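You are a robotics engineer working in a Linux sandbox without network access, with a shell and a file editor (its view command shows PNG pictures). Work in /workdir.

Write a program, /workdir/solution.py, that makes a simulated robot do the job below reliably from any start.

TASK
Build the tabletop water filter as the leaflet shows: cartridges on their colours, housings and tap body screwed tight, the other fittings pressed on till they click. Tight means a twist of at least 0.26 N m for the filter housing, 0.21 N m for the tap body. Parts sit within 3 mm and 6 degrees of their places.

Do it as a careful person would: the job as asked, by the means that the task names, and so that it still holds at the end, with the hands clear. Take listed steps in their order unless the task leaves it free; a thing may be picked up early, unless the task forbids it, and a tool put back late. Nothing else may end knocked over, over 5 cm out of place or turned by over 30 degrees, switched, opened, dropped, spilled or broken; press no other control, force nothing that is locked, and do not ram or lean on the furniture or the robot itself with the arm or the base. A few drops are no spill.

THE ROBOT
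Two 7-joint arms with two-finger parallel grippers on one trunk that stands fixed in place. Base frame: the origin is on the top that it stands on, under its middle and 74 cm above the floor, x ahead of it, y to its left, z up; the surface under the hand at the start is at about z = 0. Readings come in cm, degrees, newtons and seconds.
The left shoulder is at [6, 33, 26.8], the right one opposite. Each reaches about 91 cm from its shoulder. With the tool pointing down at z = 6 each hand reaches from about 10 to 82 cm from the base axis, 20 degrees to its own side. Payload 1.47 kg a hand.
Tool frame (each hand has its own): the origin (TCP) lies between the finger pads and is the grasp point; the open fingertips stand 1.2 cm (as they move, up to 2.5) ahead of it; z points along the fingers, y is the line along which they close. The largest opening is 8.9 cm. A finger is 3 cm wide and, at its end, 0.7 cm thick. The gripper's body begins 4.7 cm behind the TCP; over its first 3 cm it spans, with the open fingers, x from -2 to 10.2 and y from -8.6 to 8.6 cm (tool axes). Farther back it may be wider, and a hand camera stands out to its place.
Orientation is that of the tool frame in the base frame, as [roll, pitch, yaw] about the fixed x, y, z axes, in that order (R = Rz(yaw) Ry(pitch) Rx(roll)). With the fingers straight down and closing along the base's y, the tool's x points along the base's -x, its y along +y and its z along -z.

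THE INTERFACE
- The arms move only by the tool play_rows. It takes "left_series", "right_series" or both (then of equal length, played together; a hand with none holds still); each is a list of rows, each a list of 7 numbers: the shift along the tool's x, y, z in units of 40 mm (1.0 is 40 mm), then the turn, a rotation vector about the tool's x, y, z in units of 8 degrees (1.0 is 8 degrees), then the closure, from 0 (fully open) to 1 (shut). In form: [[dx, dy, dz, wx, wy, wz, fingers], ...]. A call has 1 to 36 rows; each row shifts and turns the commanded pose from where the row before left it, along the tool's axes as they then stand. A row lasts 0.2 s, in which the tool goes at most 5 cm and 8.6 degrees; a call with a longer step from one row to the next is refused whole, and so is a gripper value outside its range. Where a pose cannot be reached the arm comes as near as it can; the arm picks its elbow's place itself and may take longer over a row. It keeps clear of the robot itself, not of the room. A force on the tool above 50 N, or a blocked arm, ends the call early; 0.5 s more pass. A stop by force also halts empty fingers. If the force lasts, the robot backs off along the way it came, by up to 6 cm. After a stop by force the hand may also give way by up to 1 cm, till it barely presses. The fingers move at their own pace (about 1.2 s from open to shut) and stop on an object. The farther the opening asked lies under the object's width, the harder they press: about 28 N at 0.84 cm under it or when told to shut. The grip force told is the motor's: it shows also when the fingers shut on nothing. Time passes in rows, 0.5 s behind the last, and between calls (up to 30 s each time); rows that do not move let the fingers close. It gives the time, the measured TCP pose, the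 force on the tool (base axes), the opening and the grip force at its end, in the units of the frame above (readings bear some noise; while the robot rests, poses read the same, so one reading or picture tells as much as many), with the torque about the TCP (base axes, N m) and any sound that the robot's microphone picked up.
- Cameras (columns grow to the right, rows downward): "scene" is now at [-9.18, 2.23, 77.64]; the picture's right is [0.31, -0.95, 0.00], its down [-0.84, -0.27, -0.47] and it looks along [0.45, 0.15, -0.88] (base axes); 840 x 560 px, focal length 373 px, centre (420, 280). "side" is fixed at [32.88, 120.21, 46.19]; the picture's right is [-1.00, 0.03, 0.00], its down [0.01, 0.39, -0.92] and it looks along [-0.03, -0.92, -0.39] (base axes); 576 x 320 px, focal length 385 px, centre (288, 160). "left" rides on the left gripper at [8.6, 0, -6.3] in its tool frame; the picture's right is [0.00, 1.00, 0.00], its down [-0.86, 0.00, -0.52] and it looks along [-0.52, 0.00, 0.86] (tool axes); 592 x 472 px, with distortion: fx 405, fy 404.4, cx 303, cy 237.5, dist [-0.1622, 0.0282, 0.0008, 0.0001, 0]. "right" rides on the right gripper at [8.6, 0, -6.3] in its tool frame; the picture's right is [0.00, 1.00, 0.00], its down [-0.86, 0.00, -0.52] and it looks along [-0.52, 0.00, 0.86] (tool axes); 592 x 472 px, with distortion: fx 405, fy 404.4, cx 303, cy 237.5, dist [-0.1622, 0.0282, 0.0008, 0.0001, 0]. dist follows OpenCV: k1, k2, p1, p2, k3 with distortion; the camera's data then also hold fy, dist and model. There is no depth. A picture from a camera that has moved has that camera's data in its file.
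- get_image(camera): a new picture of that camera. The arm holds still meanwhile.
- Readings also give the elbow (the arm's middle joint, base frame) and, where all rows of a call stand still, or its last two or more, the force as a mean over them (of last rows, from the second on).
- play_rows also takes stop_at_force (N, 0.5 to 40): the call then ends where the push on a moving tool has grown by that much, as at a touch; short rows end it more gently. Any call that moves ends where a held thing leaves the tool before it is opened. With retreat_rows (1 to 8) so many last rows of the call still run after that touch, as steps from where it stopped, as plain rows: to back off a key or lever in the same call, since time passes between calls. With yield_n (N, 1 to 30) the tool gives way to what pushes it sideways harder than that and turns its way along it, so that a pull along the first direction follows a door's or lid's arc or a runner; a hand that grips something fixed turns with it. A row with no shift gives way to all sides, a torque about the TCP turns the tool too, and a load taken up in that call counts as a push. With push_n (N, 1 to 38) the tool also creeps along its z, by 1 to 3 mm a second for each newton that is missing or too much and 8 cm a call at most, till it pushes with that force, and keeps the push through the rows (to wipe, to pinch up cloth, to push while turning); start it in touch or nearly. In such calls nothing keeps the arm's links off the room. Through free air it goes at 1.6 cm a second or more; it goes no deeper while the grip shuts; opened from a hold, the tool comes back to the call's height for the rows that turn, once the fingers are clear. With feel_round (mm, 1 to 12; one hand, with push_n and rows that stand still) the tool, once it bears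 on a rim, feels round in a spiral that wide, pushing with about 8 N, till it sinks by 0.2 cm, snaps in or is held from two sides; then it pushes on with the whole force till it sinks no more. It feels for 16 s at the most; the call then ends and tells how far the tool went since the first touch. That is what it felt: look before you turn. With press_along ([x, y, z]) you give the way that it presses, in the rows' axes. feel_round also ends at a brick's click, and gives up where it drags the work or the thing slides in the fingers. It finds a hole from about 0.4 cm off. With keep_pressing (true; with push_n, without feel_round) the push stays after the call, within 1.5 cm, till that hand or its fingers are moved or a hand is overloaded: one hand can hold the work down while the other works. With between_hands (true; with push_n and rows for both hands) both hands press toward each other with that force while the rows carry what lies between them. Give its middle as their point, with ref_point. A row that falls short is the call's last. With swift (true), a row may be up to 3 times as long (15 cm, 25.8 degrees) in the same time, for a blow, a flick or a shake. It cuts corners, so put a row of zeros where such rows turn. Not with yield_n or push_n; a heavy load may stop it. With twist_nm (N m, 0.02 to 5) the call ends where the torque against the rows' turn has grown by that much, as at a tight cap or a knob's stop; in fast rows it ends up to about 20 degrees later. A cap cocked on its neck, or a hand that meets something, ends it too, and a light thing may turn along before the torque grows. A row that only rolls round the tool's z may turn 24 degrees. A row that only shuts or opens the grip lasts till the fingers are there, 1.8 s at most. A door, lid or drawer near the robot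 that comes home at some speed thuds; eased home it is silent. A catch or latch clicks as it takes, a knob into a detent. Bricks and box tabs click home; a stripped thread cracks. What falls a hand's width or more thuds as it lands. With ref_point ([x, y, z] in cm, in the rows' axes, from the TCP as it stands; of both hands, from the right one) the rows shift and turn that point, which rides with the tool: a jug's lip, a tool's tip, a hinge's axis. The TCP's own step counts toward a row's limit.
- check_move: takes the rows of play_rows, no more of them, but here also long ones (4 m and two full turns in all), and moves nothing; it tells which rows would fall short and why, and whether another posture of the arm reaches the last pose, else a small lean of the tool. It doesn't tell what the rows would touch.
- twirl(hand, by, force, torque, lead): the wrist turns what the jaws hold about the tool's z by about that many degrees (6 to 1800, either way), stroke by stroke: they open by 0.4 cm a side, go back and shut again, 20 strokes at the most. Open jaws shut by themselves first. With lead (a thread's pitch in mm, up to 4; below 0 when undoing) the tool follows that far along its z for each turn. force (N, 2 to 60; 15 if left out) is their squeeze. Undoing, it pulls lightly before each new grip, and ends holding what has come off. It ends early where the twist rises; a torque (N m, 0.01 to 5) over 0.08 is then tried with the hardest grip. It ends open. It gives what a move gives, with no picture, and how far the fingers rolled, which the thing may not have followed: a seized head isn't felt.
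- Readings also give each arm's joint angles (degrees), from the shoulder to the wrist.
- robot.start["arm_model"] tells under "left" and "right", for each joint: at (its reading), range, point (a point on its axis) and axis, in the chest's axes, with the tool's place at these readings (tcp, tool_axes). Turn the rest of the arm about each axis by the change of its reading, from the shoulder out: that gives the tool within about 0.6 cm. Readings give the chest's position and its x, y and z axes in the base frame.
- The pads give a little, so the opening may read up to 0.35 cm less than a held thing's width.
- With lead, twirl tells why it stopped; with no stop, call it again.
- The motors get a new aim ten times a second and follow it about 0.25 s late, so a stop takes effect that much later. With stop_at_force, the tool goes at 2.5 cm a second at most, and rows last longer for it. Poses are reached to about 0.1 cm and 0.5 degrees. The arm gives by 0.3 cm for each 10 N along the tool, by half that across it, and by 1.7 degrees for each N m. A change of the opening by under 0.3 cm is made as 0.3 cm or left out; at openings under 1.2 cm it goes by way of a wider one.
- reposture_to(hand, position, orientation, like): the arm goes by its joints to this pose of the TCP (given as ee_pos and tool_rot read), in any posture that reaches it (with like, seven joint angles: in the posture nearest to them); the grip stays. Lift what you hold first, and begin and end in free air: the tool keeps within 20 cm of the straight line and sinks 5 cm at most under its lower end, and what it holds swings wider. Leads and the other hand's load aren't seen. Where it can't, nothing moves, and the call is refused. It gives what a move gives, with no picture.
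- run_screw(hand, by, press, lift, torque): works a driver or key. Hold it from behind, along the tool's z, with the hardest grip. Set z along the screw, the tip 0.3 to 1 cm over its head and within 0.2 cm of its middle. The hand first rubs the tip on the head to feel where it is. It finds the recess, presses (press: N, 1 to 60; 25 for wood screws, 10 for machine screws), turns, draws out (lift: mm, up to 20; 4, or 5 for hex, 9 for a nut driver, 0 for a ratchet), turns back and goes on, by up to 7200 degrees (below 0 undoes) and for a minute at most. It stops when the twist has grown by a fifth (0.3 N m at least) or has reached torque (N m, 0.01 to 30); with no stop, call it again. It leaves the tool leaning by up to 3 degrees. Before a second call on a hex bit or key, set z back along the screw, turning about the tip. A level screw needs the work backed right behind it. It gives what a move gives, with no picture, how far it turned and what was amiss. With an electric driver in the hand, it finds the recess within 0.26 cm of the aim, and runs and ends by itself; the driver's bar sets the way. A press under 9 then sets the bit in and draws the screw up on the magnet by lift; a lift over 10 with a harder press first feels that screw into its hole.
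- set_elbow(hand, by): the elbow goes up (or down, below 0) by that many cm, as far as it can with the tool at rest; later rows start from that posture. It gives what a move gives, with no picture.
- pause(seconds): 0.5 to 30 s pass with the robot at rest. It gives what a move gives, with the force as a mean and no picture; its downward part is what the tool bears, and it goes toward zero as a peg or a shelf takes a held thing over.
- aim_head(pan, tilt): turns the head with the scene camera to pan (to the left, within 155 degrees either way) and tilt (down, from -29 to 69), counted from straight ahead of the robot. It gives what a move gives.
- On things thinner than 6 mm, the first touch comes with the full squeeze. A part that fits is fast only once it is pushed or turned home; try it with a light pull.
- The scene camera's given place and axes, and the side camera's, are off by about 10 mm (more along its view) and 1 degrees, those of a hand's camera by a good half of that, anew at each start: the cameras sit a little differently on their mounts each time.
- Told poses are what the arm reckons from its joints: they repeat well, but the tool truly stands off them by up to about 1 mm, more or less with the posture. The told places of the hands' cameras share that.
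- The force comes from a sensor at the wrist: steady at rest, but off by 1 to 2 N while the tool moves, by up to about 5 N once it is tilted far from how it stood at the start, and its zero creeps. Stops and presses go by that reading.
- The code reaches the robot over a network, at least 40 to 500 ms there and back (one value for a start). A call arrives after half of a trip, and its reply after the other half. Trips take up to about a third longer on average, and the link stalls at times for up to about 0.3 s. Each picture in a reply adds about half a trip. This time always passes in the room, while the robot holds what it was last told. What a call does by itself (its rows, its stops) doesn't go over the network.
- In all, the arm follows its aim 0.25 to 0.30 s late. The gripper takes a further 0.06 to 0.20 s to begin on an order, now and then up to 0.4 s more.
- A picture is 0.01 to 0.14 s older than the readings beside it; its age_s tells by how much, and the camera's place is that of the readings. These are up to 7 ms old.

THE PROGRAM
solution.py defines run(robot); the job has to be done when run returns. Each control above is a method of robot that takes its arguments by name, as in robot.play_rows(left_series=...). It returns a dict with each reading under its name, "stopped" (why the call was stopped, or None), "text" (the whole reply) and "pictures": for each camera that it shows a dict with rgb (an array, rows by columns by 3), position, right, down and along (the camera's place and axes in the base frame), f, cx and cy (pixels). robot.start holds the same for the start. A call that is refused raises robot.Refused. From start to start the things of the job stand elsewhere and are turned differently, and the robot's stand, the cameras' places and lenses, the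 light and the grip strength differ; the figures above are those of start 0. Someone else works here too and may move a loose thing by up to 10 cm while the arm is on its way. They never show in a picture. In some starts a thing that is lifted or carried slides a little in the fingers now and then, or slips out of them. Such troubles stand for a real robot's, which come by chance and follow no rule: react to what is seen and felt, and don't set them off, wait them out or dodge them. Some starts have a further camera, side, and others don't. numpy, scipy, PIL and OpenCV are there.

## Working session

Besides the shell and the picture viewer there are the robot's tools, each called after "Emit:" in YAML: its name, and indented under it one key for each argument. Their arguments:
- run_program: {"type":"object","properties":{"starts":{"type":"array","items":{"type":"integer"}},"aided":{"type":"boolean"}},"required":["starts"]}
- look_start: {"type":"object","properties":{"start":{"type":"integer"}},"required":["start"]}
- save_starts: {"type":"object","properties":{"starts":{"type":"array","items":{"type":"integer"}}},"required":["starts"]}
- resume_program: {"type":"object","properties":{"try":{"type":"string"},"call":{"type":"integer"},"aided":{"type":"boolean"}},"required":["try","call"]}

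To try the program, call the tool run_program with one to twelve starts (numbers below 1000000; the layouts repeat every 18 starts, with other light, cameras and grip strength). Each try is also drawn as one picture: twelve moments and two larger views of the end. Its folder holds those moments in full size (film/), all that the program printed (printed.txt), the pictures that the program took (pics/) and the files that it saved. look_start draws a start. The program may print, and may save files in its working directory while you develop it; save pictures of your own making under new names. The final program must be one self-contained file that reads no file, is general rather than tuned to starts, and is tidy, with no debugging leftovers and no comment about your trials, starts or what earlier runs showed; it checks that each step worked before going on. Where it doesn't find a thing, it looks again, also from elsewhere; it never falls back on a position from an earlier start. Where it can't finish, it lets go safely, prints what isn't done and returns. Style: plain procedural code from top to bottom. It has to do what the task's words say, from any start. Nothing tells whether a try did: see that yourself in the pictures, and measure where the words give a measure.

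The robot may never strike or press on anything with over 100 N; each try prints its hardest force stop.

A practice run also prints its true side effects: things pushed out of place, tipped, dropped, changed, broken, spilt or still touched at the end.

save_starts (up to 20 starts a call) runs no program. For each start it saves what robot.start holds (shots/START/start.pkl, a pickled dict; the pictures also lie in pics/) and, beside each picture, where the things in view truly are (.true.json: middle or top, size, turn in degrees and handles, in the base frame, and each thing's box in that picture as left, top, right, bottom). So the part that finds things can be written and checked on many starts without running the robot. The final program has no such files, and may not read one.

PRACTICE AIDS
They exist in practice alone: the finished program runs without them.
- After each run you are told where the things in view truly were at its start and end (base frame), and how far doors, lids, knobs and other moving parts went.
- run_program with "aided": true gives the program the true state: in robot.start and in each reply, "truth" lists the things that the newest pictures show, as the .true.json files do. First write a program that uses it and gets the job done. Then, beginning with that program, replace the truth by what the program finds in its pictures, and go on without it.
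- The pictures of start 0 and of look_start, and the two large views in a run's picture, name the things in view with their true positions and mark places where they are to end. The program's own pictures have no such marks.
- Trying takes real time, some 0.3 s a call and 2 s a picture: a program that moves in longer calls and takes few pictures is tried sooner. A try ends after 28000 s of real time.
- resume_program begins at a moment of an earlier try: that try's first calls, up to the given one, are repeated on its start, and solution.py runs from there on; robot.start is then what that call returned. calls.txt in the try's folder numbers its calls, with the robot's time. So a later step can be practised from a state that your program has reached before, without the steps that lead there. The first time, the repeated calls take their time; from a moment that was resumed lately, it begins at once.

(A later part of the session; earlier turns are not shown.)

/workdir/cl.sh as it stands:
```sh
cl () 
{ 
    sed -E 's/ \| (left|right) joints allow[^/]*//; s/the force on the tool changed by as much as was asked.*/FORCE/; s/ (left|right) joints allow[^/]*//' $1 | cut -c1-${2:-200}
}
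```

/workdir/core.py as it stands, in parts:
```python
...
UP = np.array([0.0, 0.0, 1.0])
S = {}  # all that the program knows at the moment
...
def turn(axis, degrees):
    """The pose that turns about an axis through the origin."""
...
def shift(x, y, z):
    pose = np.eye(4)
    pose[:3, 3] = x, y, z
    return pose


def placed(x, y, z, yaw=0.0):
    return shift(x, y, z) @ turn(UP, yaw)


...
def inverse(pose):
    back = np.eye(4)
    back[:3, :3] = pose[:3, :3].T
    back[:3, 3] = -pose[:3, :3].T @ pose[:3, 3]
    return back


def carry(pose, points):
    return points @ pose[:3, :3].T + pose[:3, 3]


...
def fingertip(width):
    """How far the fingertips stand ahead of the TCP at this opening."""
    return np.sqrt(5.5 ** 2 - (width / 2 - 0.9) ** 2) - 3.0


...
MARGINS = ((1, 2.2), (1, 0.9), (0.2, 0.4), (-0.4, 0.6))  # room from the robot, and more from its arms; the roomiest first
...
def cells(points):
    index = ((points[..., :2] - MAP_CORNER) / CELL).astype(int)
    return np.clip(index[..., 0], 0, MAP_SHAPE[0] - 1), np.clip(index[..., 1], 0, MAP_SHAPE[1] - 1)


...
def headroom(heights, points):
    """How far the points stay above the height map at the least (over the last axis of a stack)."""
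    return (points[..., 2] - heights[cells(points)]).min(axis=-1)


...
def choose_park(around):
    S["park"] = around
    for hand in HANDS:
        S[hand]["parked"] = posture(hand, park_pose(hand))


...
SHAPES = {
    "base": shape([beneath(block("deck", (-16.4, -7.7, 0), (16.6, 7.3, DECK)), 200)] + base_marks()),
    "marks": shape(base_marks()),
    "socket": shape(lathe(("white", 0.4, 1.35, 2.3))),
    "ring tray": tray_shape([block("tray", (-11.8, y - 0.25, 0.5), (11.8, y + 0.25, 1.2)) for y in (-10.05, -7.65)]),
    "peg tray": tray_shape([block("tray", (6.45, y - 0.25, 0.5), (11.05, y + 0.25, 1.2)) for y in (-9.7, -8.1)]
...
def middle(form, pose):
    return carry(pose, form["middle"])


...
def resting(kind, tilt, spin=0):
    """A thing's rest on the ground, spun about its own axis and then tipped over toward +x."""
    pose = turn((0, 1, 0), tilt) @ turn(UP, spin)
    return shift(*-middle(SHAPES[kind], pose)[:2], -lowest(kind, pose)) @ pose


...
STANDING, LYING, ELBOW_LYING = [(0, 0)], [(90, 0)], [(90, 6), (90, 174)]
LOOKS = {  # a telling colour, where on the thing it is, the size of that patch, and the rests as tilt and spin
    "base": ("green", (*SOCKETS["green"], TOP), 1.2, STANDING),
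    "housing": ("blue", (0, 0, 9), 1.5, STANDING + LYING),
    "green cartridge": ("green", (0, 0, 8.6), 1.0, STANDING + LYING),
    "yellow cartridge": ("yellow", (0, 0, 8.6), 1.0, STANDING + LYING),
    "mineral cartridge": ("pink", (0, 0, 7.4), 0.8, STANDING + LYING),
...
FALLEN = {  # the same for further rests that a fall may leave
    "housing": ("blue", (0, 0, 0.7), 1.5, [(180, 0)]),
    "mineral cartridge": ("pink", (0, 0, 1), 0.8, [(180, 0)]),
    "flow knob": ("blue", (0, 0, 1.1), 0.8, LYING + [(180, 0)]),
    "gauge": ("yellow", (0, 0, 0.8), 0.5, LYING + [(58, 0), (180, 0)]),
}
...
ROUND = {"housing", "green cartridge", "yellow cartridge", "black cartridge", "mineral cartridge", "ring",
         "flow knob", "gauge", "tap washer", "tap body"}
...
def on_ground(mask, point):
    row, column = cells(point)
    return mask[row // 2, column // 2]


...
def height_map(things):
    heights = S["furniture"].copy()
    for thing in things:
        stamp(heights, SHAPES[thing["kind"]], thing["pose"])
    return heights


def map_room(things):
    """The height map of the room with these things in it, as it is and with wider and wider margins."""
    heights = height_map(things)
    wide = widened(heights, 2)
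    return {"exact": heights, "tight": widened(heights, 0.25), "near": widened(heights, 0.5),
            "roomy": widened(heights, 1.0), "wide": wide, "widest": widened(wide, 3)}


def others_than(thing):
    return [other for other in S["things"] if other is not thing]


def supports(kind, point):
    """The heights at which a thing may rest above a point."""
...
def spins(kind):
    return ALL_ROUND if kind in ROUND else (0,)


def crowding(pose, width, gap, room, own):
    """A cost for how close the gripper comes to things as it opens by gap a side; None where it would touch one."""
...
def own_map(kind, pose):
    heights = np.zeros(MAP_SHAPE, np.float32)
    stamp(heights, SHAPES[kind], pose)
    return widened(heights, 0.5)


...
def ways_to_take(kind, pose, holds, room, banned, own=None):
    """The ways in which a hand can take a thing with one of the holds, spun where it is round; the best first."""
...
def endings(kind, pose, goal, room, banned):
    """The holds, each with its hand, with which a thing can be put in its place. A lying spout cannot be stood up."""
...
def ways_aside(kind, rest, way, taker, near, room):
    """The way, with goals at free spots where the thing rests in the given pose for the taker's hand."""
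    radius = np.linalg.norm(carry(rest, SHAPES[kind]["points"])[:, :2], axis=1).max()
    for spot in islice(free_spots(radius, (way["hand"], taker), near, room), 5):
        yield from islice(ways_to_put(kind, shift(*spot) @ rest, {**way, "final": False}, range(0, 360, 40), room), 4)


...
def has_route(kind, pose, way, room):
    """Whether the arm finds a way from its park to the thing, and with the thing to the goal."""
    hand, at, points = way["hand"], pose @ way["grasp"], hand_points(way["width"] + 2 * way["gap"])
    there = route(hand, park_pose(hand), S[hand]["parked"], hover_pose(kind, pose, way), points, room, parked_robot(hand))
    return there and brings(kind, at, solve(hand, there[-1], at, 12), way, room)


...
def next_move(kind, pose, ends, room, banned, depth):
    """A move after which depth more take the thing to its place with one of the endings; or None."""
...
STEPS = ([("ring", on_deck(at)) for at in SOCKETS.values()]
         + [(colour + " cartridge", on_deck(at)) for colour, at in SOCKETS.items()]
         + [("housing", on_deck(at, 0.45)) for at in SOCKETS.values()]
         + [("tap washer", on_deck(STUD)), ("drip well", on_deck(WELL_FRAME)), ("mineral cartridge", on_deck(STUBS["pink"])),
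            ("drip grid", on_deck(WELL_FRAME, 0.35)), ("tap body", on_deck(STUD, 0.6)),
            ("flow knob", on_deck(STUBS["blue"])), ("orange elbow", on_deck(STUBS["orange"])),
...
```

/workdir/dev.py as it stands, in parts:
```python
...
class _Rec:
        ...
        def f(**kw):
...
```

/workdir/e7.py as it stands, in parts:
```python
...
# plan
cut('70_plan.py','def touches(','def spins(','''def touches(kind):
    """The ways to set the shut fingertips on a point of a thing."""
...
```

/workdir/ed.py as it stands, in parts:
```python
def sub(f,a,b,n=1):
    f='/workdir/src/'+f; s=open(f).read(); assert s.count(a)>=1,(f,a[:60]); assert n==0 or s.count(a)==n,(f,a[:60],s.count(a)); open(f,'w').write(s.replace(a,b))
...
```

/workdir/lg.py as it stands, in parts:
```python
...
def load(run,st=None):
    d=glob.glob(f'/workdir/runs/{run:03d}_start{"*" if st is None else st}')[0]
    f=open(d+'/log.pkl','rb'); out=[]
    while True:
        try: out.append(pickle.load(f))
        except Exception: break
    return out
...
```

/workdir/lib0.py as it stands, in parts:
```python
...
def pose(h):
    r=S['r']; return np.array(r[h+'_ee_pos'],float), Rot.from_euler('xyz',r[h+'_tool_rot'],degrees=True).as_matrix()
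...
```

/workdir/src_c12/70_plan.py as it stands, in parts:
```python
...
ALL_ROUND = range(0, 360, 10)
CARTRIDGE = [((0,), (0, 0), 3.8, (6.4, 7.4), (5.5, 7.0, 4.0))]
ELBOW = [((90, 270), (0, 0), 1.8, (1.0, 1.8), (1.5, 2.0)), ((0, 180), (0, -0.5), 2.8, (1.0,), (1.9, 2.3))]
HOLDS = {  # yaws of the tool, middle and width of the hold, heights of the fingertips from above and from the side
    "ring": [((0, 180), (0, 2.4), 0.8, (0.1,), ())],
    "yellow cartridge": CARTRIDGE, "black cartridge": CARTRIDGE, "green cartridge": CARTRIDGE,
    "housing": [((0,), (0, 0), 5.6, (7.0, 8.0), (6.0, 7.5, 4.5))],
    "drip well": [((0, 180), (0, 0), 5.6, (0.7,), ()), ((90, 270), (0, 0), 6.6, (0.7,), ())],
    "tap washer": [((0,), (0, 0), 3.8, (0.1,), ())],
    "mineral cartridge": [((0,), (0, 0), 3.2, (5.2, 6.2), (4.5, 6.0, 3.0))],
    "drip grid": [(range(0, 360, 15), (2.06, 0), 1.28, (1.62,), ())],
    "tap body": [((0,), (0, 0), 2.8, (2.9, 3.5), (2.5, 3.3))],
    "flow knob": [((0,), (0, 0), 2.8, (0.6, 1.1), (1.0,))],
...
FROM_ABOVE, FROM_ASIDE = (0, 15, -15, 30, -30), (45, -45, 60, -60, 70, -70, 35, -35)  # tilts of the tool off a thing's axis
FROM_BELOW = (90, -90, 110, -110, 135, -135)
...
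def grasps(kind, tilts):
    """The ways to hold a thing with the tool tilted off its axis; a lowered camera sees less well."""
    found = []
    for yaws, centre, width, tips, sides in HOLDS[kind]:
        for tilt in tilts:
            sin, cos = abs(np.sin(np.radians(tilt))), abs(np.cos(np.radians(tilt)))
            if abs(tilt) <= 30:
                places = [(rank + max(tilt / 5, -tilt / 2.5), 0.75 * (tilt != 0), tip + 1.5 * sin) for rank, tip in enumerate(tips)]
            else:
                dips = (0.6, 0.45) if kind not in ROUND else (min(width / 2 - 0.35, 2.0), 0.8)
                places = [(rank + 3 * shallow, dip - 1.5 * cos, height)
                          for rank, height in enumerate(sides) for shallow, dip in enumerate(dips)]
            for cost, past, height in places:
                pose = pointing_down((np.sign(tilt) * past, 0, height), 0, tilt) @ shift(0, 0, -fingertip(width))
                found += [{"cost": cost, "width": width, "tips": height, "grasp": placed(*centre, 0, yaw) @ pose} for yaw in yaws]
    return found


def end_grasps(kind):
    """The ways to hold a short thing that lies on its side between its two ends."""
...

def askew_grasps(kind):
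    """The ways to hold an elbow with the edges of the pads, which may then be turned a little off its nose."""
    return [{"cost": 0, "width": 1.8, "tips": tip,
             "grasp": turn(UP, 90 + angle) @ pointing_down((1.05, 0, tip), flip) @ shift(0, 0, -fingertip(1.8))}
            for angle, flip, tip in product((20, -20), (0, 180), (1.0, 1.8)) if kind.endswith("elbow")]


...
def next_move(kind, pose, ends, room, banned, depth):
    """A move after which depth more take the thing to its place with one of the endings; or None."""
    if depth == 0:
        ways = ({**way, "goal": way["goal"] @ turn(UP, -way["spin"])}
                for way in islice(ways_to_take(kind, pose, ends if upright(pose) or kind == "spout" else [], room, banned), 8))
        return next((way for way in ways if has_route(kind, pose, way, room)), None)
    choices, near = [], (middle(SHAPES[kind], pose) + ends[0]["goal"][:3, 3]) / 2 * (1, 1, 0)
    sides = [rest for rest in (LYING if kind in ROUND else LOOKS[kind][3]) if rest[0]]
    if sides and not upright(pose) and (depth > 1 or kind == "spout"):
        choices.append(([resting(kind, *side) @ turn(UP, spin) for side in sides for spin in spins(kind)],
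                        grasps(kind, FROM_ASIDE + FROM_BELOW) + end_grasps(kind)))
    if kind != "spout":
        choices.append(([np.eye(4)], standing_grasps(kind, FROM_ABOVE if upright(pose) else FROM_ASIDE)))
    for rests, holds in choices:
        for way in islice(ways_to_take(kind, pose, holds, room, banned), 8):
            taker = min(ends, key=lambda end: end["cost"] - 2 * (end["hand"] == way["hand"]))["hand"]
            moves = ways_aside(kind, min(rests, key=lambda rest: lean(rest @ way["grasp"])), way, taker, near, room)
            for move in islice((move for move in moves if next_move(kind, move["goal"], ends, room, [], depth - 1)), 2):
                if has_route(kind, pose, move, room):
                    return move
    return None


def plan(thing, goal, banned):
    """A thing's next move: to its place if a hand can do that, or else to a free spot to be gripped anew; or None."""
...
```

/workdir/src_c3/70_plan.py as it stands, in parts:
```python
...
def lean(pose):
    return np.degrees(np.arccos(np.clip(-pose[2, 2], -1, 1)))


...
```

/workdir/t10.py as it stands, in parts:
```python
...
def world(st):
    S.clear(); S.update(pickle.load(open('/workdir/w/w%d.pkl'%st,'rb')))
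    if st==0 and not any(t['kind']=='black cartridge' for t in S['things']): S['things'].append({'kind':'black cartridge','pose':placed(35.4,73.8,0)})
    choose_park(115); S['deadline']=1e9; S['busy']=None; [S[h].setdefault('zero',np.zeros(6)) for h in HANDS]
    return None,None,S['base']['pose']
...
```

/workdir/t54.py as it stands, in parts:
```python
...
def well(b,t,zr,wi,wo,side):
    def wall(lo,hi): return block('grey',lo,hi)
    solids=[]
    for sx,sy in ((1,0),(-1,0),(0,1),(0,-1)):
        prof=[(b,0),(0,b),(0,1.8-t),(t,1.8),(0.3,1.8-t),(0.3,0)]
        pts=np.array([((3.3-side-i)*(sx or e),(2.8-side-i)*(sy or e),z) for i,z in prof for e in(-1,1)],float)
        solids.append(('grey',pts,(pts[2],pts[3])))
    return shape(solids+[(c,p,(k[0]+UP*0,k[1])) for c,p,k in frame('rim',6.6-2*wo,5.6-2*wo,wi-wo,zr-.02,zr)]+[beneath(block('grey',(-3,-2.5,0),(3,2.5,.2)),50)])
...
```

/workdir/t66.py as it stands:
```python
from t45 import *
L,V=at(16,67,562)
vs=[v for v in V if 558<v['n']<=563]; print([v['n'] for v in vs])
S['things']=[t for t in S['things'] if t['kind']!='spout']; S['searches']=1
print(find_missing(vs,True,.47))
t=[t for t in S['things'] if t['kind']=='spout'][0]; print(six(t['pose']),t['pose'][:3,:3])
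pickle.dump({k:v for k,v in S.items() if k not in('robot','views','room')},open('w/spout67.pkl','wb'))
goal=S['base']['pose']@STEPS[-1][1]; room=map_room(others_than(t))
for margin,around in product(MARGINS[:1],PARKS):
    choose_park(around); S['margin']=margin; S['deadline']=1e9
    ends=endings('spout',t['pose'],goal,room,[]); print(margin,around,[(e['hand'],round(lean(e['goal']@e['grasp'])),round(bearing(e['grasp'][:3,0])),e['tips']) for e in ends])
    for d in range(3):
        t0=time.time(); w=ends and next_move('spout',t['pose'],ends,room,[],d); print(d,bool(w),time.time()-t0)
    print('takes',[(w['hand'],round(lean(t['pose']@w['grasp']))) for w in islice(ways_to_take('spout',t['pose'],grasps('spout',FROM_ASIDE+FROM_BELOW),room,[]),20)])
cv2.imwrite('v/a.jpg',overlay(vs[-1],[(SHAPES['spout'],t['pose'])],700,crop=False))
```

View /workdir/v/a.jpg

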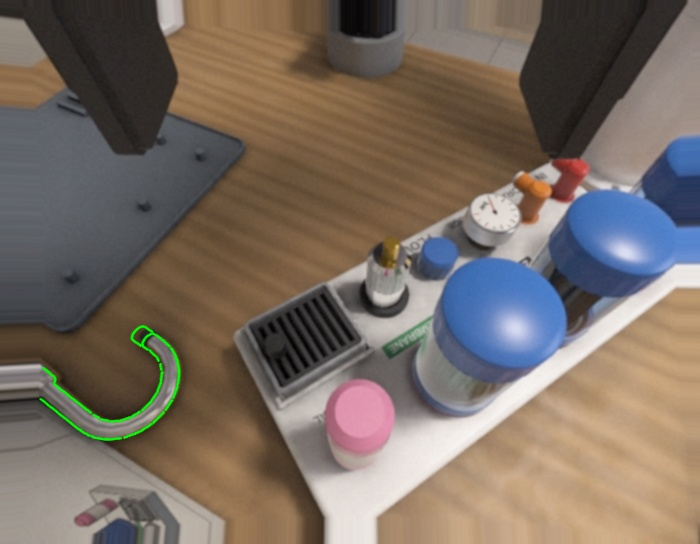

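```bash
cd /workdir; cat > e1.py <<'E'
from ed import *
sub('70_plan.py','''def askew_grasps(kind):''','''def bend_grasps(kind):
    """The ways to hold a spout that lies on its side by its bend."""
    return [{"cost": 3, "width": 1.6, "grasp": shift(3.35, 0, 7) @ turn((0, 1, 0), angle) @ shift(0, 0, 3.13)
             @ turn((1, 0, 0), side) @ turn(UP, flip) @ shift(0, 0, 0.4 - fingertip(1.6))}
            for angle, side, flip in product(range(-60, 61, 30), (90, -90), (0, 180)) if kind == "spout"]


def askew_grasps(kind):''')
sub('70_plan.py','grasps(kind, FROM_ASIDE + FROM_BELOW) + end_grasps(kind)))','grasps(kind, FROM_ASIDE + FROM_BELOW) + end_grasps(kind) + bend_grasps(kind)))')
sub('70_plan.py','''                found += [{"cost": cost, "width": width, "tips": height, "grasp": placed(*centre, 0, yaw) @ pose} for yaw in yaws]''',
'''                found += [{"cost": cost + 6 * ((kind, yaw) == ("spout", 0)), "width": width, "tips": height,
                           "grasp": placed(*centre, 0, yaw) @ pose} for yaw in yaws]''')
sub('70_plan.py','''a lowered camera sees less well."""''','''a camera lowered or behind an arch sees less well."""''')
E
python3 e1.py; python3 build.py; sed -i "s/print(margin,around,\[.*$/print(margin,around,len(ends))/" t66.py; python3 t66.py | tail -10
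cat > t67.py <<'E'
# planning for things that have fallen at random places
from t10 import *
rng=np.random.default_rng(int(sys.argv[1])); N=int(sys.argv[2]); only=[int(a) for a in sys.argv[3:]]
import os
W=sorted(int(f[1:-4]) for f in os.listdir('w') if f[1:-4].isdigit())
for n in range(N):
    st=rng.choice(W); k=rng.choice(only or range(19)); world(st); b=S['base']['pose']
    for kind,loc in STEPS[:k]:
        t=[t for t in S['things'] if t['kind']==kind and not t.get('mounted')][0]; t.update(pose=b@loc,mounted=True)
    kind,loc=STEPS[k]; t=[t for t in S['things'] if t['kind']==kind and not t.get('mounted')][0]; goal=b@loc
    H=height_map(others_than(t)); rests=LOOKS[kind][3]+(FALLEN[kind][3] if kind in FALLEN else [])
    rests=[r for r in rests if r[0]] or rests
    for _ in range(500):
        p=t['pose'][:3,3]+rng.random()**.5*(goal[:3,3]-t['pose'][:3,3])+np.r_[rng.normal(size=2)*6,0]; p[2]=0
        if not on_ground(S['table'],p): continue
        r=rests[rng.integers(len(rests))]; p[2]=supports(kind,p)[0]; pose=placed(*p,rng.random()*360)@resting(kind,*r)
        if headroom(H,carry(pose,SHAPES[kind]['points']))>-.1: break
    t['pose']=pose; line='%d %d %s %s %s'%(st,k,kind,r,(inverse(b)@pose)[:3,3].round(0)); t0=time.process_time()
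    pickle.dump((dict(S),k),open('/tmp/fall.%s.pkl'%sys.argv[1],'wb'))
    for j in range(4):
        w=plan(t,goal,[])
        if not w: line+=' FAIL'; os.rename('/tmp/fall.%s.pkl'%sys.argv[1],'w/fall_%s_%d.pkl'%(sys.argv[1],n)); line+=' %d'%n; break
        line+=' '+w['hand'][0]+'%.0f/%.0f'%(lean(t['pose']@w['grasp']),lean(w['goal']@w['grasp'])); t['pose']=w['goal']
        if w['final']: break
    else: line+=' LOOP'
    print(line,'%.0fs'%(time.process_time()-t0),flush=True)
E
ls w | head -30 | tr '\n' ' '; (timeout 400 python3 t67.py 1 60 > /tmp/f1.txt 2>&1 &  timeout 400 python3 t67.py 2 25 18 > /tmp/f2.txt 2>&1; wait); wc -l /tmp/f1.txt /tmp/f2.txt; grep -E 'FAIL|LOOP|Error' /tmp/f1.txt; cat /tmp/f2.txt
```

```text
(1, 2.2) 115 67
0 False 0.007475376129150391
1 True 0.16232681274414062
2 True 0.19652676582336426
takes []
(1, 2.2) 160 67
0 False 0.006663084030151367
1 True 0.1806936264038086
2 True 0.2291407585144043
takes []
a0.txt a1.txt spout67.pkl w0.pkl w1.pkl w10.pkl w11.pkl w12.pkl w13.pkl w14.pkl w15.pkl w16.pkl w17.pkl w2.pkl w3.pkl w4.pkl w5.pkl w6.pkl w7.pkl w8.pkl w9.pkl   60 /tmp/f1.txt
  25 /tmp/f2.txt
  85 total
10 2 ring (0, 0) [-15.  -3.   4.] FAIL 5 6s
16 14 flow knob (90, 0) [ 2. -1.  5.] FAIL 6 5s
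17 3 yellow cartridge (90, 0) [-18.  16.   2.] FAIL 10 8s
0 14 flow knob (90, 0) [ 2. -2.  5.] FAIL 20 4s
10 5 green cartridge (90, 0) [-13.  -3.   6.] FAIL 27 8s
7 2 ring (0, 0) [-1. -3.  4.] FAIL 32 5s
17 6 housing (180, 0) [-10.  13.  10.] FAIL 34 8s
15 10 drip well (0, 0) [ 21. -16.   0.] FAIL 36 7s
12 7 housing (180, 0) [15.  7. 14.] FAIL 37 7s
3 14 flow knob (180, 0) [ 21. -19.   2.] FAIL 43 7s
1 3 yellow cartridge (90, 0) [20.  4.  2.] FAIL 44 7s
17 4 black cartridge (90, 0) [-30.   5.   2.] FAIL 53 8s
14 18 spout (93, 91) [ -6. -30.   2.] r3/3 r33/60 7s
14 18 spout (93, -91) [ -1. -21.   1.] r33/60 2s
11 18 spout (93, -91) [32.  5.  1.] r3/3 l48/45 10s
8 18 spout (93, -91) [36. -1.  1.] l33/60 7s
3 18 spout (93, 91) [22. 10.  2.] r3/3 r58/35 3s
1 18 spout (93, -91) [ -1. -16.   1.] l3/3 l48/45 8s
11 18 spout (93, -91) [ 31. -15.   1.] r42/42 l33/60 11s
4 18 spout (93, 91) [ 15. -20.   1.] r33/60 3s
9 18 spout (93, -91) [37. -8.  2.] l58/35 3s
10 18 spout (93, 91) [  8. -11.   1.] l33/60 5s
2 18 spout (93, -91) [28. 13.  2.] r48/45 3s
17 18 spout (93, 91) [30. 15.  2.] l48/45 6s
0 18 spout (93, -91) [38. -1.  2.] r33/60 3s
14 18 spout (93, -91) [  3. -21.   1.] r33/60 2s
12 18 spout (93, 91) [  2. -15.   1.] l58/35 4s
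7 18 spout (93, -91) [35.  6.  1.] l48/45 4s
15 18 spout (93, -91) [42. 10.  2.] r3/3 r23/70 19s
14 18 spout (93, 91) [ -6. -23.   2.] r48/45 2s
1 18 spout (93, 91) [ 2. -9.  5.] FAIL 18 21s
11 18 spout (93, -91) [26. 15.  1.] r3/3 l23/70 10s
3 18 spout (93, 91) [17. 16.  1.] r3/3 r58/35 3s
2 18 spout (93, -91) [25. -9.  1.] l48/45 3s
0 18 spout (93, 91) [28. -0.  2.] r58/35 3s
15 18 spout (93, -91) [ 13. -20.   1.] l48/45 6s
11 18 spout (93, -91) [ 12. -18.   1.] l48/45 3s
```

```bash
cd /workdir; cat > t68.py <<'E'
from t10 import *
import glob
ims=[]
for f in sorted(glob.glob(sys.argv[1])):
    s,k=pickle.load(open(f,'rb')); S.clear(); S.update(s); kind,loc=STEPS[k]
    t=[t for t in S['things'] if t['kind']==kind and not t.get('mounted')][0]
    H=height_map(S['things']); im=cv2.applyColorMap(np.clip(np.sqrt(np.maximum(H,0)/15)*255,0,255).astype(np.uint8),cv2.COLORMAP_TURBO)
    r,c=cells(middle(SHAPES[kind],t['pose'])); im=np.ascontiguousarray(im[r-60:r+60,c-60:c+60][::-1,::-1]); im=cv2.resize(im,None,fx=2.5,fy=2.5,interpolation=0)
    cv2.putText(im,f[7:-4]+' '+kind[:9]+' %.0f %.0f'%tuple(t['pose'][:2,3]),(2,14),0,.5,(255,255,255),1); ims.append(im)
ims+=[ims[0]*0]*(-len(ims)%5); cv2.imwrite('v/a.jpg',np.vstack([np.hstack(ims[i:i+5]) for i in range(0,len(ims),5)]))
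E
python3 t68.py 'w/fall_*'; for f in runs/0{09,10,11,12,13,14,15,16}_start*/notes.txt; do echo -n "$(echo $f | cut -d/ -f2):$(grep -c 'slipped' $f)/$(grep -c ' grip ' $f) "; done
```

```text
009_start15:0/7 009_start16:2/19 009_start17:2/7 010_start19:0/8 010_start20:0/9 010_start21:1/19 010_start22:1/8 011_start23:1/55 011_start24:0/23 011_start25:0/27 011_start26:1/21 012_start*:/ 013_start*:/ 014_start31:0/7 014_start41:0/18 014_start42:0/19 014_start44:0/23 015_start37:0/5 015_start49:0/6 016_start29:0/26 016_start33:3/23 016_start35:2/30 016_start67:0/26 grep: runs/012_start*/notes.txt: No such file or directory
grep: runs/012_start*/notes.txt: No such file or directory
grep: runs/013_start*/notes.txt: No such file or directory
grep: runs/013_start*/notes.txt: No such file or directory
```

View /workdir/v/a.jpg

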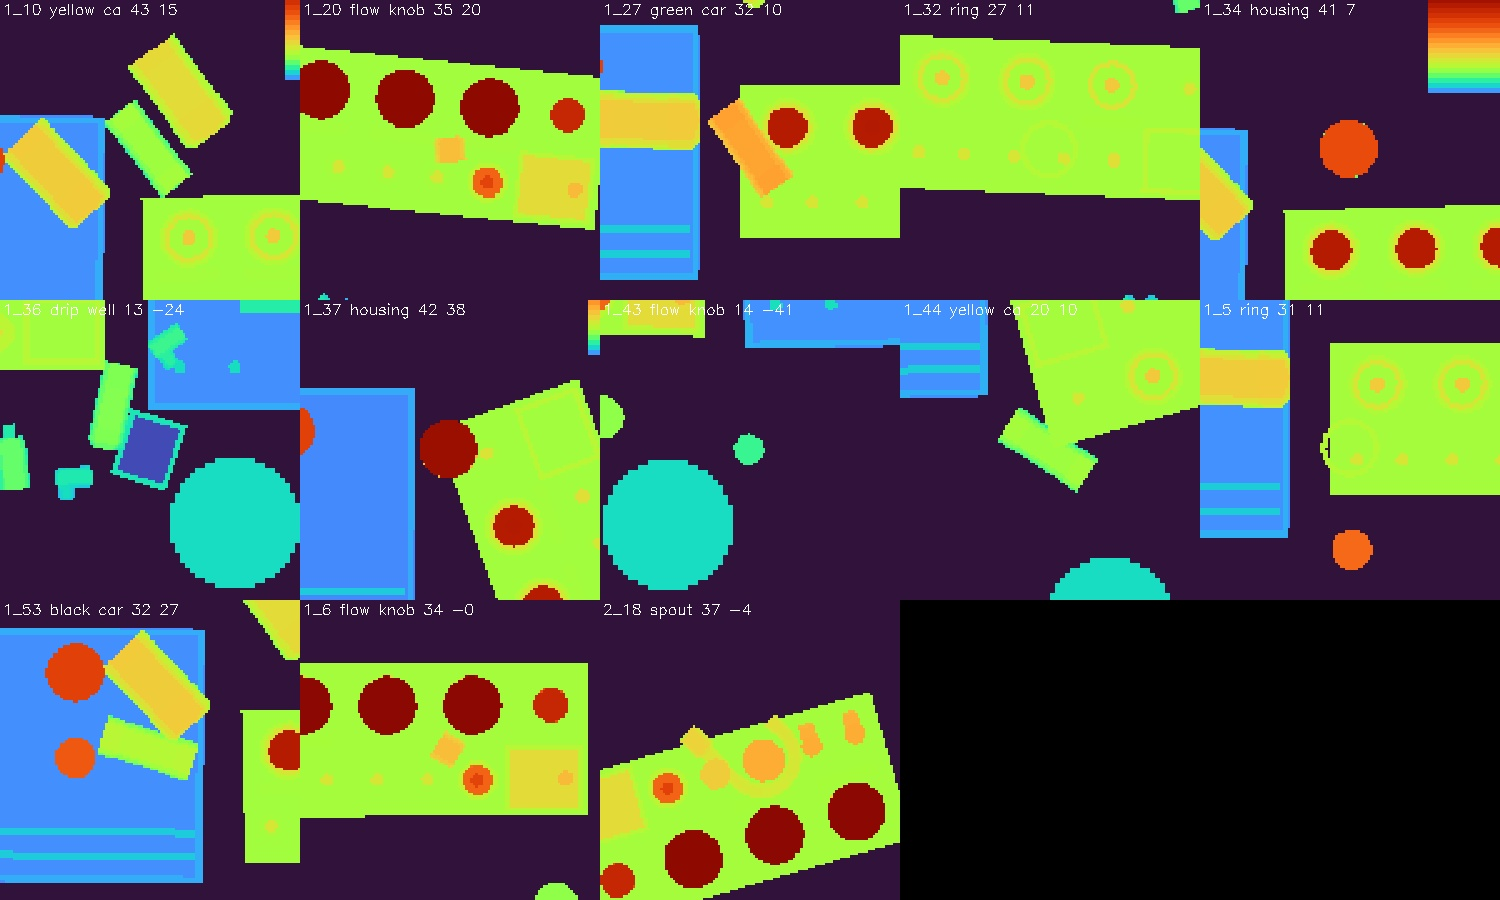

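```bash
cd /workdir; . ./cl.sh; for f in runs/0{09,10,11,14,15,16}_start*/notes.txt; do if grep -q 'slipped' $f; then echo "== $f"; cl $f 130 | grep -E '^[0-9]' | grep -E 'PLAN|LOST|finds' | grep -B1 -A2 slipped | cut -c1-125; fi; done
```

```text
== runs/009_start16/notes.txt
556 1056 PLAN mineral cartridge right True 0 0.18 3.20 0.80 [18.3 -1.26 0.01]
568 1086 LOST it has slipped out of the fingers/ stopped in row 4 (right hand): the held thing left the tool; the commanded p
570 1089 PLAN mineral cartridge left False 0 0 3.20 0.80 [13.9 1.82 1.61]
585 1130 PLAN mineral cartridge right False 30.0 60.0 3.20 0.80 [15.9 -3.87 1.61]
--
630 1228 PLAN gauge left True 0 0.18 4.00 0.80 [17.7 -11.9 0.01]
641 1256 LOST it has slipped out of the fingers/ stopped in row 5 (left hand): the held thing left the tool; the commanded po
643 1258 PLAN gauge left True 0 0.18 4.00 0.80 [17.3 -12.0 0.01]
== runs/009_start17/notes.txt
78 175 PLAN tap body right False 0 0 6.30 0.80 [24.4 -57.5 1.40]
86 193 LOST it has slipped out of the fingers/ stopped in row 4 (right hand): the held thing left the tool; the commanded pos
114 254 ERROR tap body Trouble('no hand finds a way to move it')  
114 254 PLAN orange elbow left False 20.9 20.8 2.80 0.80 [4.65 -6.83 0.90]
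--
165 368 PLAN spout right True 0.14 0.08 1.20 0.80 [38.5 -40.9 0.52]
172 385 LOST it has slipped out of the fingers/ stopped in row 4 (right hand): the held thing left the tool; the commanded po
201 444 ERROR spout Trouble('no hand finds a way to move it')  
== runs/010_start21/notes.txt
337 679 PLAN tap body left True 0 12.1 2.80 0.80 [34.7 9.23 0.51]
348 702 LOST it has slipped out of the fingers/ heard: thud / stopped in row 12 (left hand): the held thing left the tool; th
352 707 finds tap body [[0.56 [6.45 -7.96 1.42] 0]]
352 707 ERROR tap body Trouble('no hand finds a way to move it') 
== runs/010_start22/notes.txt
119 244 PLAN green cartridge left True 0 0.05 3.80 0.80 [34.6 29.1 0.51]
124 257 LOST it has slipped out of the fingers/ heard: thud / stopped in row 14 (left hand): the held thing left the tool; th
128 263 finds green cartridge [[0.60 [63.7 4.66 1.74] -0.03]]
128 263 PLAN green cartridge left False 20.0 20.0 3.80 0.80 [59.2 5.70 1.90]
== runs/011_start23/notes.txt
469 977 PLAN tap body left True 0 0.06 2.80 0.80 [42.3 4.80 0.01]
557 1186 LOST it has slipped out of the fingers/ stops so far: 2, the hardest at 50 N / stopped in row 4 (left hand): the hel
561 1193 finds tap body [[0.44 [45.7 -14.8 1.54] 0]]
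561 1193 PLAN tap body left False 20.0 0 6.30 0.80 [46.1 -11.7 1.40]
== runs/011_start26/notes.txt
316 679 PLAN drip grid left True 30.0 29.9 1.30 0.80 [29.0 -20.9 4.70]
321 688 LOST it has slipped out of the fingers/ stopped in row 3 (left hand): the held thing left the tool; the commanded pos
325 694 finds drip grid [[0.48 [35.0 -14.0 5.02] 1.00]]
325 694 ERROR drip grid Trouble('no hand finds a way to move it') 
== runs/016_start33/notes.txt
83 186 PLAN ring right True 15.0 15.0 0.80 0.80 [22.9 21.0 0.50]
88 211 LOST it has slipped out of the fingers/ stopped in row 4 (right hand): the held thing left the tool; the commanded pos
90 214 finds mineral cartridge []
90 214 finds ring [[0.77 [24.2 19.9 1.19] 0.99]]
--
245 574 PLAN housing left True 0 0.13 5.60 0.80 [45.3 9.29 0]
250 586 LOST it has slipped out of the fingers/ stopped in row 5 (left hand): the held thing left the tool; the commanded pos
254 593 finds housing [[0.61 [45.6 9.84 5.23] 1.00] [0.47 [45.6 9.87 4.71] -1.00]]
254 593 finds red elbow [[0.02 [14.5 -20.2 2.00] 1.00]]
--
558 1274 PLAN tap body left False 20.0 70.0 2.80 0.80 [9.33 -11.2 1.40]
567 1308 LOST it has slipped out of the fingers/ heard: thud / stopped in row 34 (left hand): the held thing left the tool; t
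571 1315 finds orange elbow [[0.67 [9.98 -16.8 0.70] -0.01]]
571 1315 finds tap body [[0.53 [1.29 -26.3 1.34] 0.02]]
== runs/016_start35/notes.txt
103 198 PLAN black cartridge left True 15.0 15.0 3.80 0.80 [17.1 48.4 0.01]
110 213 LOST it has slipped out of the fingers/ heard: thud / stopped in row 7 (left hand): the held thing left the tool; the
114 223 finds black cartridge [[0.69 [14.6 51.7 1.69] -0.02]]
114 223 PLAN black cartridge left False 30.0 60.0 3.80 0.80 [18.1 48.7 1.90]
--
275 566 PLAN housing left False 20.0 70.0 5.60 0.80 [40.8 25.2 3.30]
312 637 LOST it has slipped out of the fingers heard: thud / stopped (left hand): the held thing left the tool; the commanded
316 643 finds housing [[0.57 [54.3 36.4 2.83] -0.02]]
316 643 PLAN housing left False 45.0 45.0 5.60 0.80 [59.1 34.8 2.80]
```

```bash
cd /workdir; cat > e1.py <<'E'
from ed import *
sub('70_plan.py','(6.4, 7.4), (5.5, 7.0, 4.0))]','(6.4, 7.4), (5.5, 7.0, 4.0, 8.3, 2.4, 0.9))]')
sub('70_plan.py','(7.0, 8.0), (6.0, 7.5, 4.5))]','(7.0, 8.0), (6.0, 7.5, 4.5, 8.8, 2.5, 1.0))]')
sub('70_plan.py','(5.2, 6.2), (4.5, 6.0, 3.0))]','(5.2, 6.2), (4.5, 6.0, 3.0, 7.2, 1.0))]')
sub('70_plan.py','(2.9, 3.5), (2.5, 3.3))]','(2.9, 3.5), (2.5, 3.3, 1.0))]')
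sub('70_plan.py','(0, 2.4), 0.8, (0.1,), ())]','(0, 2.4), 0.8, (0.1, 0.18), ())]')
sub('70_plan.py','[((0,), (0, 0), 3.8, (0.1,), ())]','[((0,), (0, 0), 3.8, (0.1, 0.2), ())]')
E
python3 e1.py; python3 build.py
cat > t69.py <<'E'
from t10 import *
import glob
for f in sorted(glob.glob(sys.argv[1])):
    s,k=pickle.load(open(f,'rb')); S.clear(); S.update(s); kind,loc=STEPS[k]; goal=S['base']['pose']@loc
    t=[t for t in S['things'] if t['kind']==kind and not t.get('mounted')][0]; line=f+' '+kind; t0=time.process_time()
    for j in range(4):
        w=plan(t,goal,[])
        if not w: line+=' FAIL'; break
        line+=' '+w['hand'][0]+'%.0f/%.0f'%(lean(t['pose']@w['grasp']),lean(w['goal']@w['grasp'])); t['pose']=w['goal']
        if w['final']: break
    else: line+=' LOOP'
    print(line,'%.0fs'%(time.process_time()-t0),flush=True)
E
python3 - <<'E'
s=open('/workdir/t67.py').read()
s=s.replace("if headroom(H,carry(pose,SHAPES[kind]['points']))>-.1: break","P=carry(pose,SHAPES[kind]['points'])\n        if headroom(H,P)>-.1 and H[cells(P)].min()>p[2]-.6 and H[cells(P)].max()<p[2]+.4: break")
open('/workdir/t67.py','w').write(s)
E
(timeout 500 python3 t69.py 'w/fall_1_*' > /tmp/f2.txt 2>&1; timeout 300 python3 t67.py 4 100 > /tmp/f3.txt 2>&1 ) & timeout 480 python3 t67.py 3 150 > /tmp/f1.txt 2>&1; wait; cat /tmp/f2.txt; wc -l /tmp/f1.txt /tmp/f3.txt; grep -hE 'FAIL|LOOP|Error' /tmp/f1.txt /tmp/f3.txt; python3 t68.py 'w/fall_[34]_*'
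```

```text
w/fall_1_10.pkl yellow cartridge FAIL 10s
w/fall_1_20.pkl flow knob FAIL 4s
w/fall_1_27.pkl green cartridge r46/45 r20/70 r0/0 9s
w/fall_1_32.pkl ring l15/15 1s
w/fall_1_34.pkl housing FAIL 10s
w/fall_1_36.pkl drip well FAIL 6s
w/fall_1_37.pkl housing FAIL 9s
w/fall_1_43.pkl flow knob FAIL 7s
w/fall_1_44.pkl yellow cartridge r48/45 l36/60 r0/0 10s
w/fall_1_5.pkl ring l0/0 1s
w/fall_1_53.pkl black cartridge FAIL 9s
w/fall_1_6.pkl flow knob FAIL 5s
  77 /tmp/f1.txt
  71 /tmp/f3.txt
 148 total
4 8 housing (180, 0) [-27.  18.  10.] FAIL 1 11s
16 17 gauge (180, 0) [  1. -16.   3.] FAIL 5 12s
16 17 gauge (58, 0) [-1. -0.  4.] FAIL 13 10s
12 11 mineral cartridge (180, 0) [ 12. -16.   8.] FAIL 25 15s
3 6 housing (180, 0) [-13.  17.  10.] FAIL 38 12s
1 11 mineral cartridge (90, 0) [-15.  -1.   5.] FAIL 53 12s
9 12 drip grid (0, 0) [36.  5.  1.] FAIL 68 41s
5 6 housing (180, 0) [-47. -12.  10.] FAIL 76 14s
7 10 drip well (0, 0) [40.  7.  0.] FAIL 3 11s
6 17 gauge (180, 0) [ 14. -14.   3.] FAIL 13 11s
6 14 flow knob (180, 0) [  1. -11.   2.] FAIL 14 5s
2 16 red elbow (90, 6) [-8. -3.  5.] FAIL 27 6s
6 14 flow knob (90, 0) [  7. -17.   1.] FAIL 31 6s
15 8 housing (180, 0) [-31.  18.  10.] FAIL 40 12s
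2 8 housing (180, 0) [-25.   4.  11.] FAIL 49 12s
2 14 flow knob (90, 0) [ 3. -2.  5.] FAIL 52 5s
1 6 housing (180, 0) [  4. -25.  10.] FAIL 55 12s
```

View /workdir/v/a.jpg

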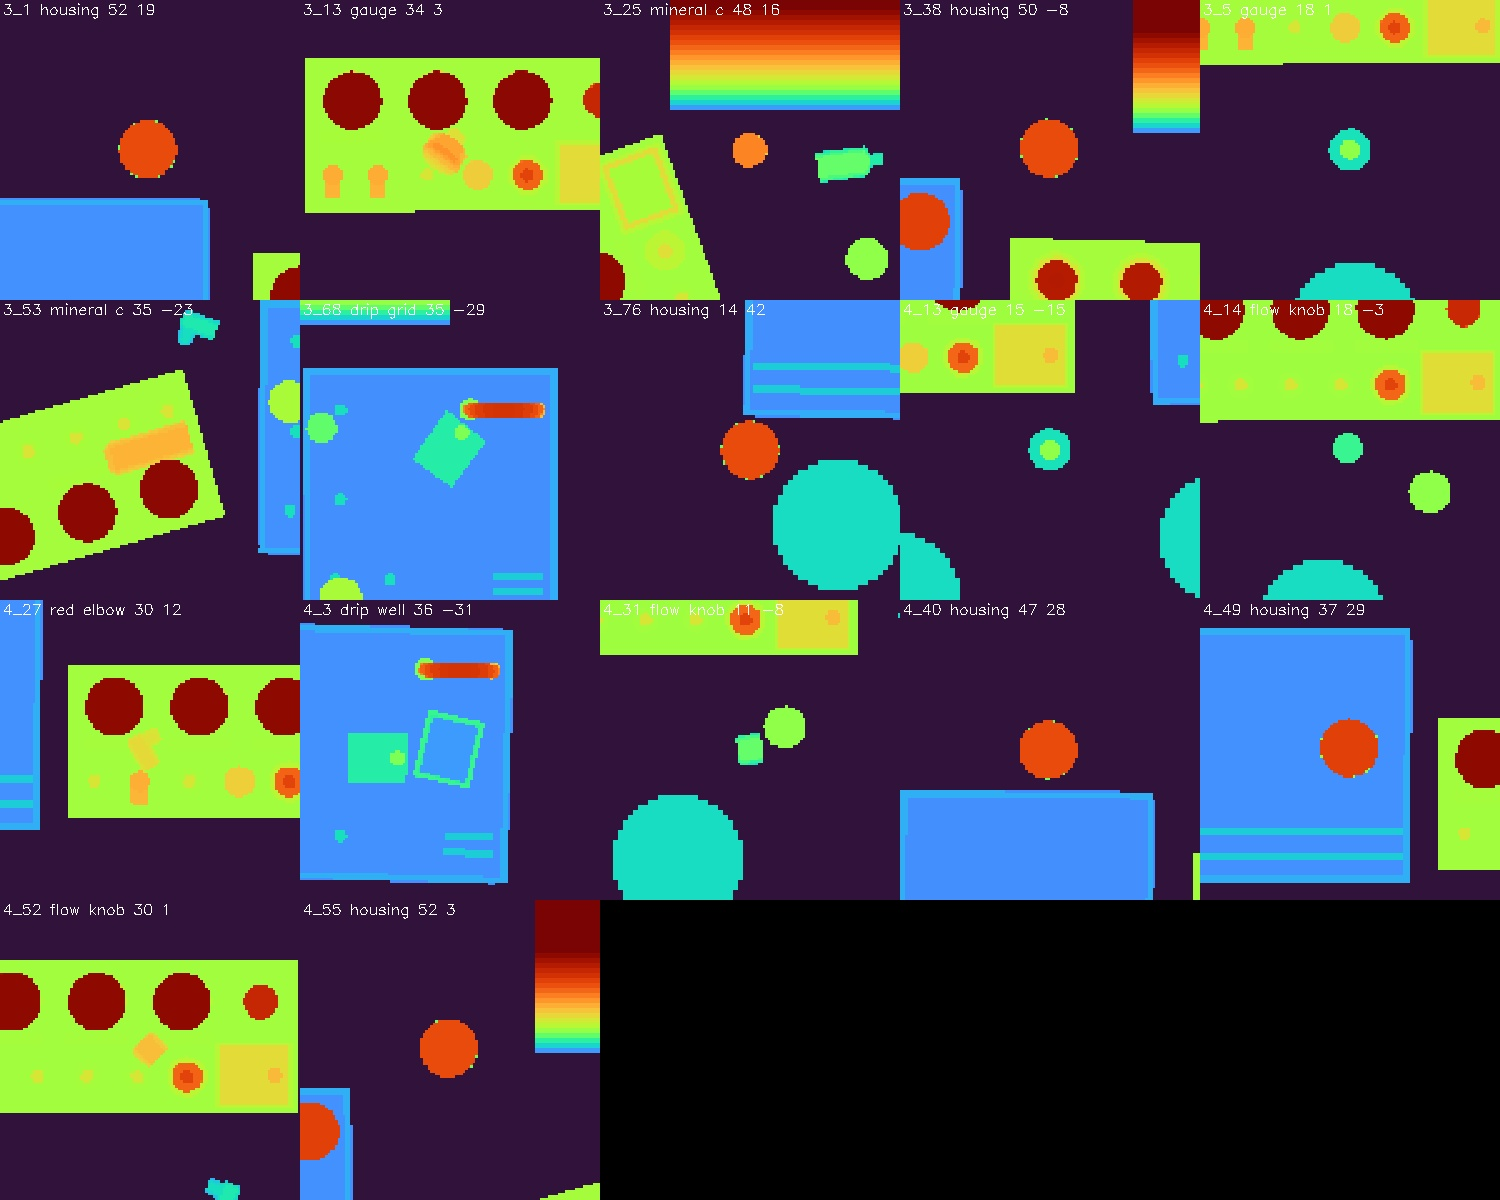

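```bash
cd /workdir; cat > t70.py <<'E'
from t10 import *
for f in sys.argv[1:]:
    s,k=pickle.load(open('w/fall_%s.pkl'%f,'rb')); S.clear(); S.update(s); kind,loc=STEPS[k]; goal=S['base']['pose']@loc
    t=[t for t in S['things'] if t['kind']==kind and not t.get('mounted')][0]; pose=t['pose']; room=map_room(others_than(t))
    choose_park(115); S['margin']=MARGINS[0]; S['deadline']=1e9
    ends=endings(kind,pose,goal,room,[]); print(f,kind,len(ends))
    holds=grasps(kind, FROM_ASIDE + FROM_BELOW) + end_grasps(kind); own=own_map(kind,pose)
    print(' crowd ok',sorted({(round(lean(pose@h['grasp'])),h.get('tips')) for h in holds for sp in spins(kind) if crowding(pose@turn(UP,sp)@h['grasp'],h['width'],.3,room,own) is not None},key=str))
    sides = [rest for rest in (LYING if kind in ROUND else LOOKS[kind][3]) if rest[0]]; rests=[resting(kind, *side) @ turn(UP, spin) for side in sides for spin in spins(kind)]
    for way in islice(ways_to_take(kind,pose,holds,room,[]),8):
        rest=min(rests, key=lambda rest: lean(rest @ way["grasp"]))
        mv=list(islice(ways_aside(kind,rest,way,way['hand'],pose[:3,3]*(1,1,0),room),6))
        print('  ',way['hand'],'lean %.0f -> %.0f'%(lean(pose@way['grasp']),lean(rest@way['grasp'])),way.get('tips'),'%.1f'%way['cost'],len(mv),[int(bool(next_move(kind,m['goal'],ends,room,[],1))) for m in mv[:3]],[int(bool(has_route(kind,pose,m,room))) for m in mv[:3]])
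E
python3 t70.py 4_55 3_5 4_14 3_25 1_10 1_53 4_3 4_31
```

```text
4_55 housing 4
 crowd ok [(45, 1.0), (45, 2.5), (45, 4.5), (45, 6.0), (45, 7.5), (45, 8.8), (70, 1.0), (70, 2.5), (70, 4.5), (70, 6.0), (70, 7.5)]
   left lean 45 -> 45 6.0 4.2 0 [] []
   right lean 45 -> 45 6.0 4.3 0 [] []
   left lean 45 -> 45 6.0 4.9 0 [] []
   right lean 45 -> 45 6.0 5.0 0 [] []
   left lean 45 -> 45 6.0 5.2 0 [] []
   right lean 45 -> 45 6.0 5.6 0 [] []
   left lean 45 -> 45 6.0 5.9 0 [] []
   right lean 45 -> 45 6.0 5.9 0 [] []
3_5 gauge 20
 crowd ok [(45, 2.0)]
   right lean 45 -> 45 2.0 6.4 0 [] []
   left lean 45 -> 45 2.0 6.7 0 [] []
   left lean 45 -> 45 2.0 8.8 0 [] []
4_14 flow knob 7
 crowd ok [(45, 1.0)]
3_25 mineral cartridge 17
 crowd ok [(45, 1.0), (45, 3.0), (45, 4.5), (45, 6.0), (45, 7.2), (70, 1.0), (70, 3.0), (70, 4.5), (70, 6.0)]
   right lean 45 -> 45 4.5 4.4 0 [] []
   left lean 45 -> 45 4.5 4.4 0 [] []
   left lean 45 -> 45 4.5 4.9 0 [] []
   right lean 45 -> 45 4.5 5.2 0 [] []
   right lean 45 -> 45 4.5 5.3 0 [] []
   right lean 45 -> 45 6.0 5.4 0 [] []
   left lean 45 -> 45 4.5 5.4 0 [] []
   left lean 45 -> 45 4.5 5.9 0 [] []
1_10 yellow cartridge 20
 crowd ok []
1_53 black cartridge 20
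 crowd ok []
4_3 drip well 32
 crowd ok []
4_31 flow knob 7
 crowd ok [(125, 1.0), (135, 1.0), (45, 1.0)]
```

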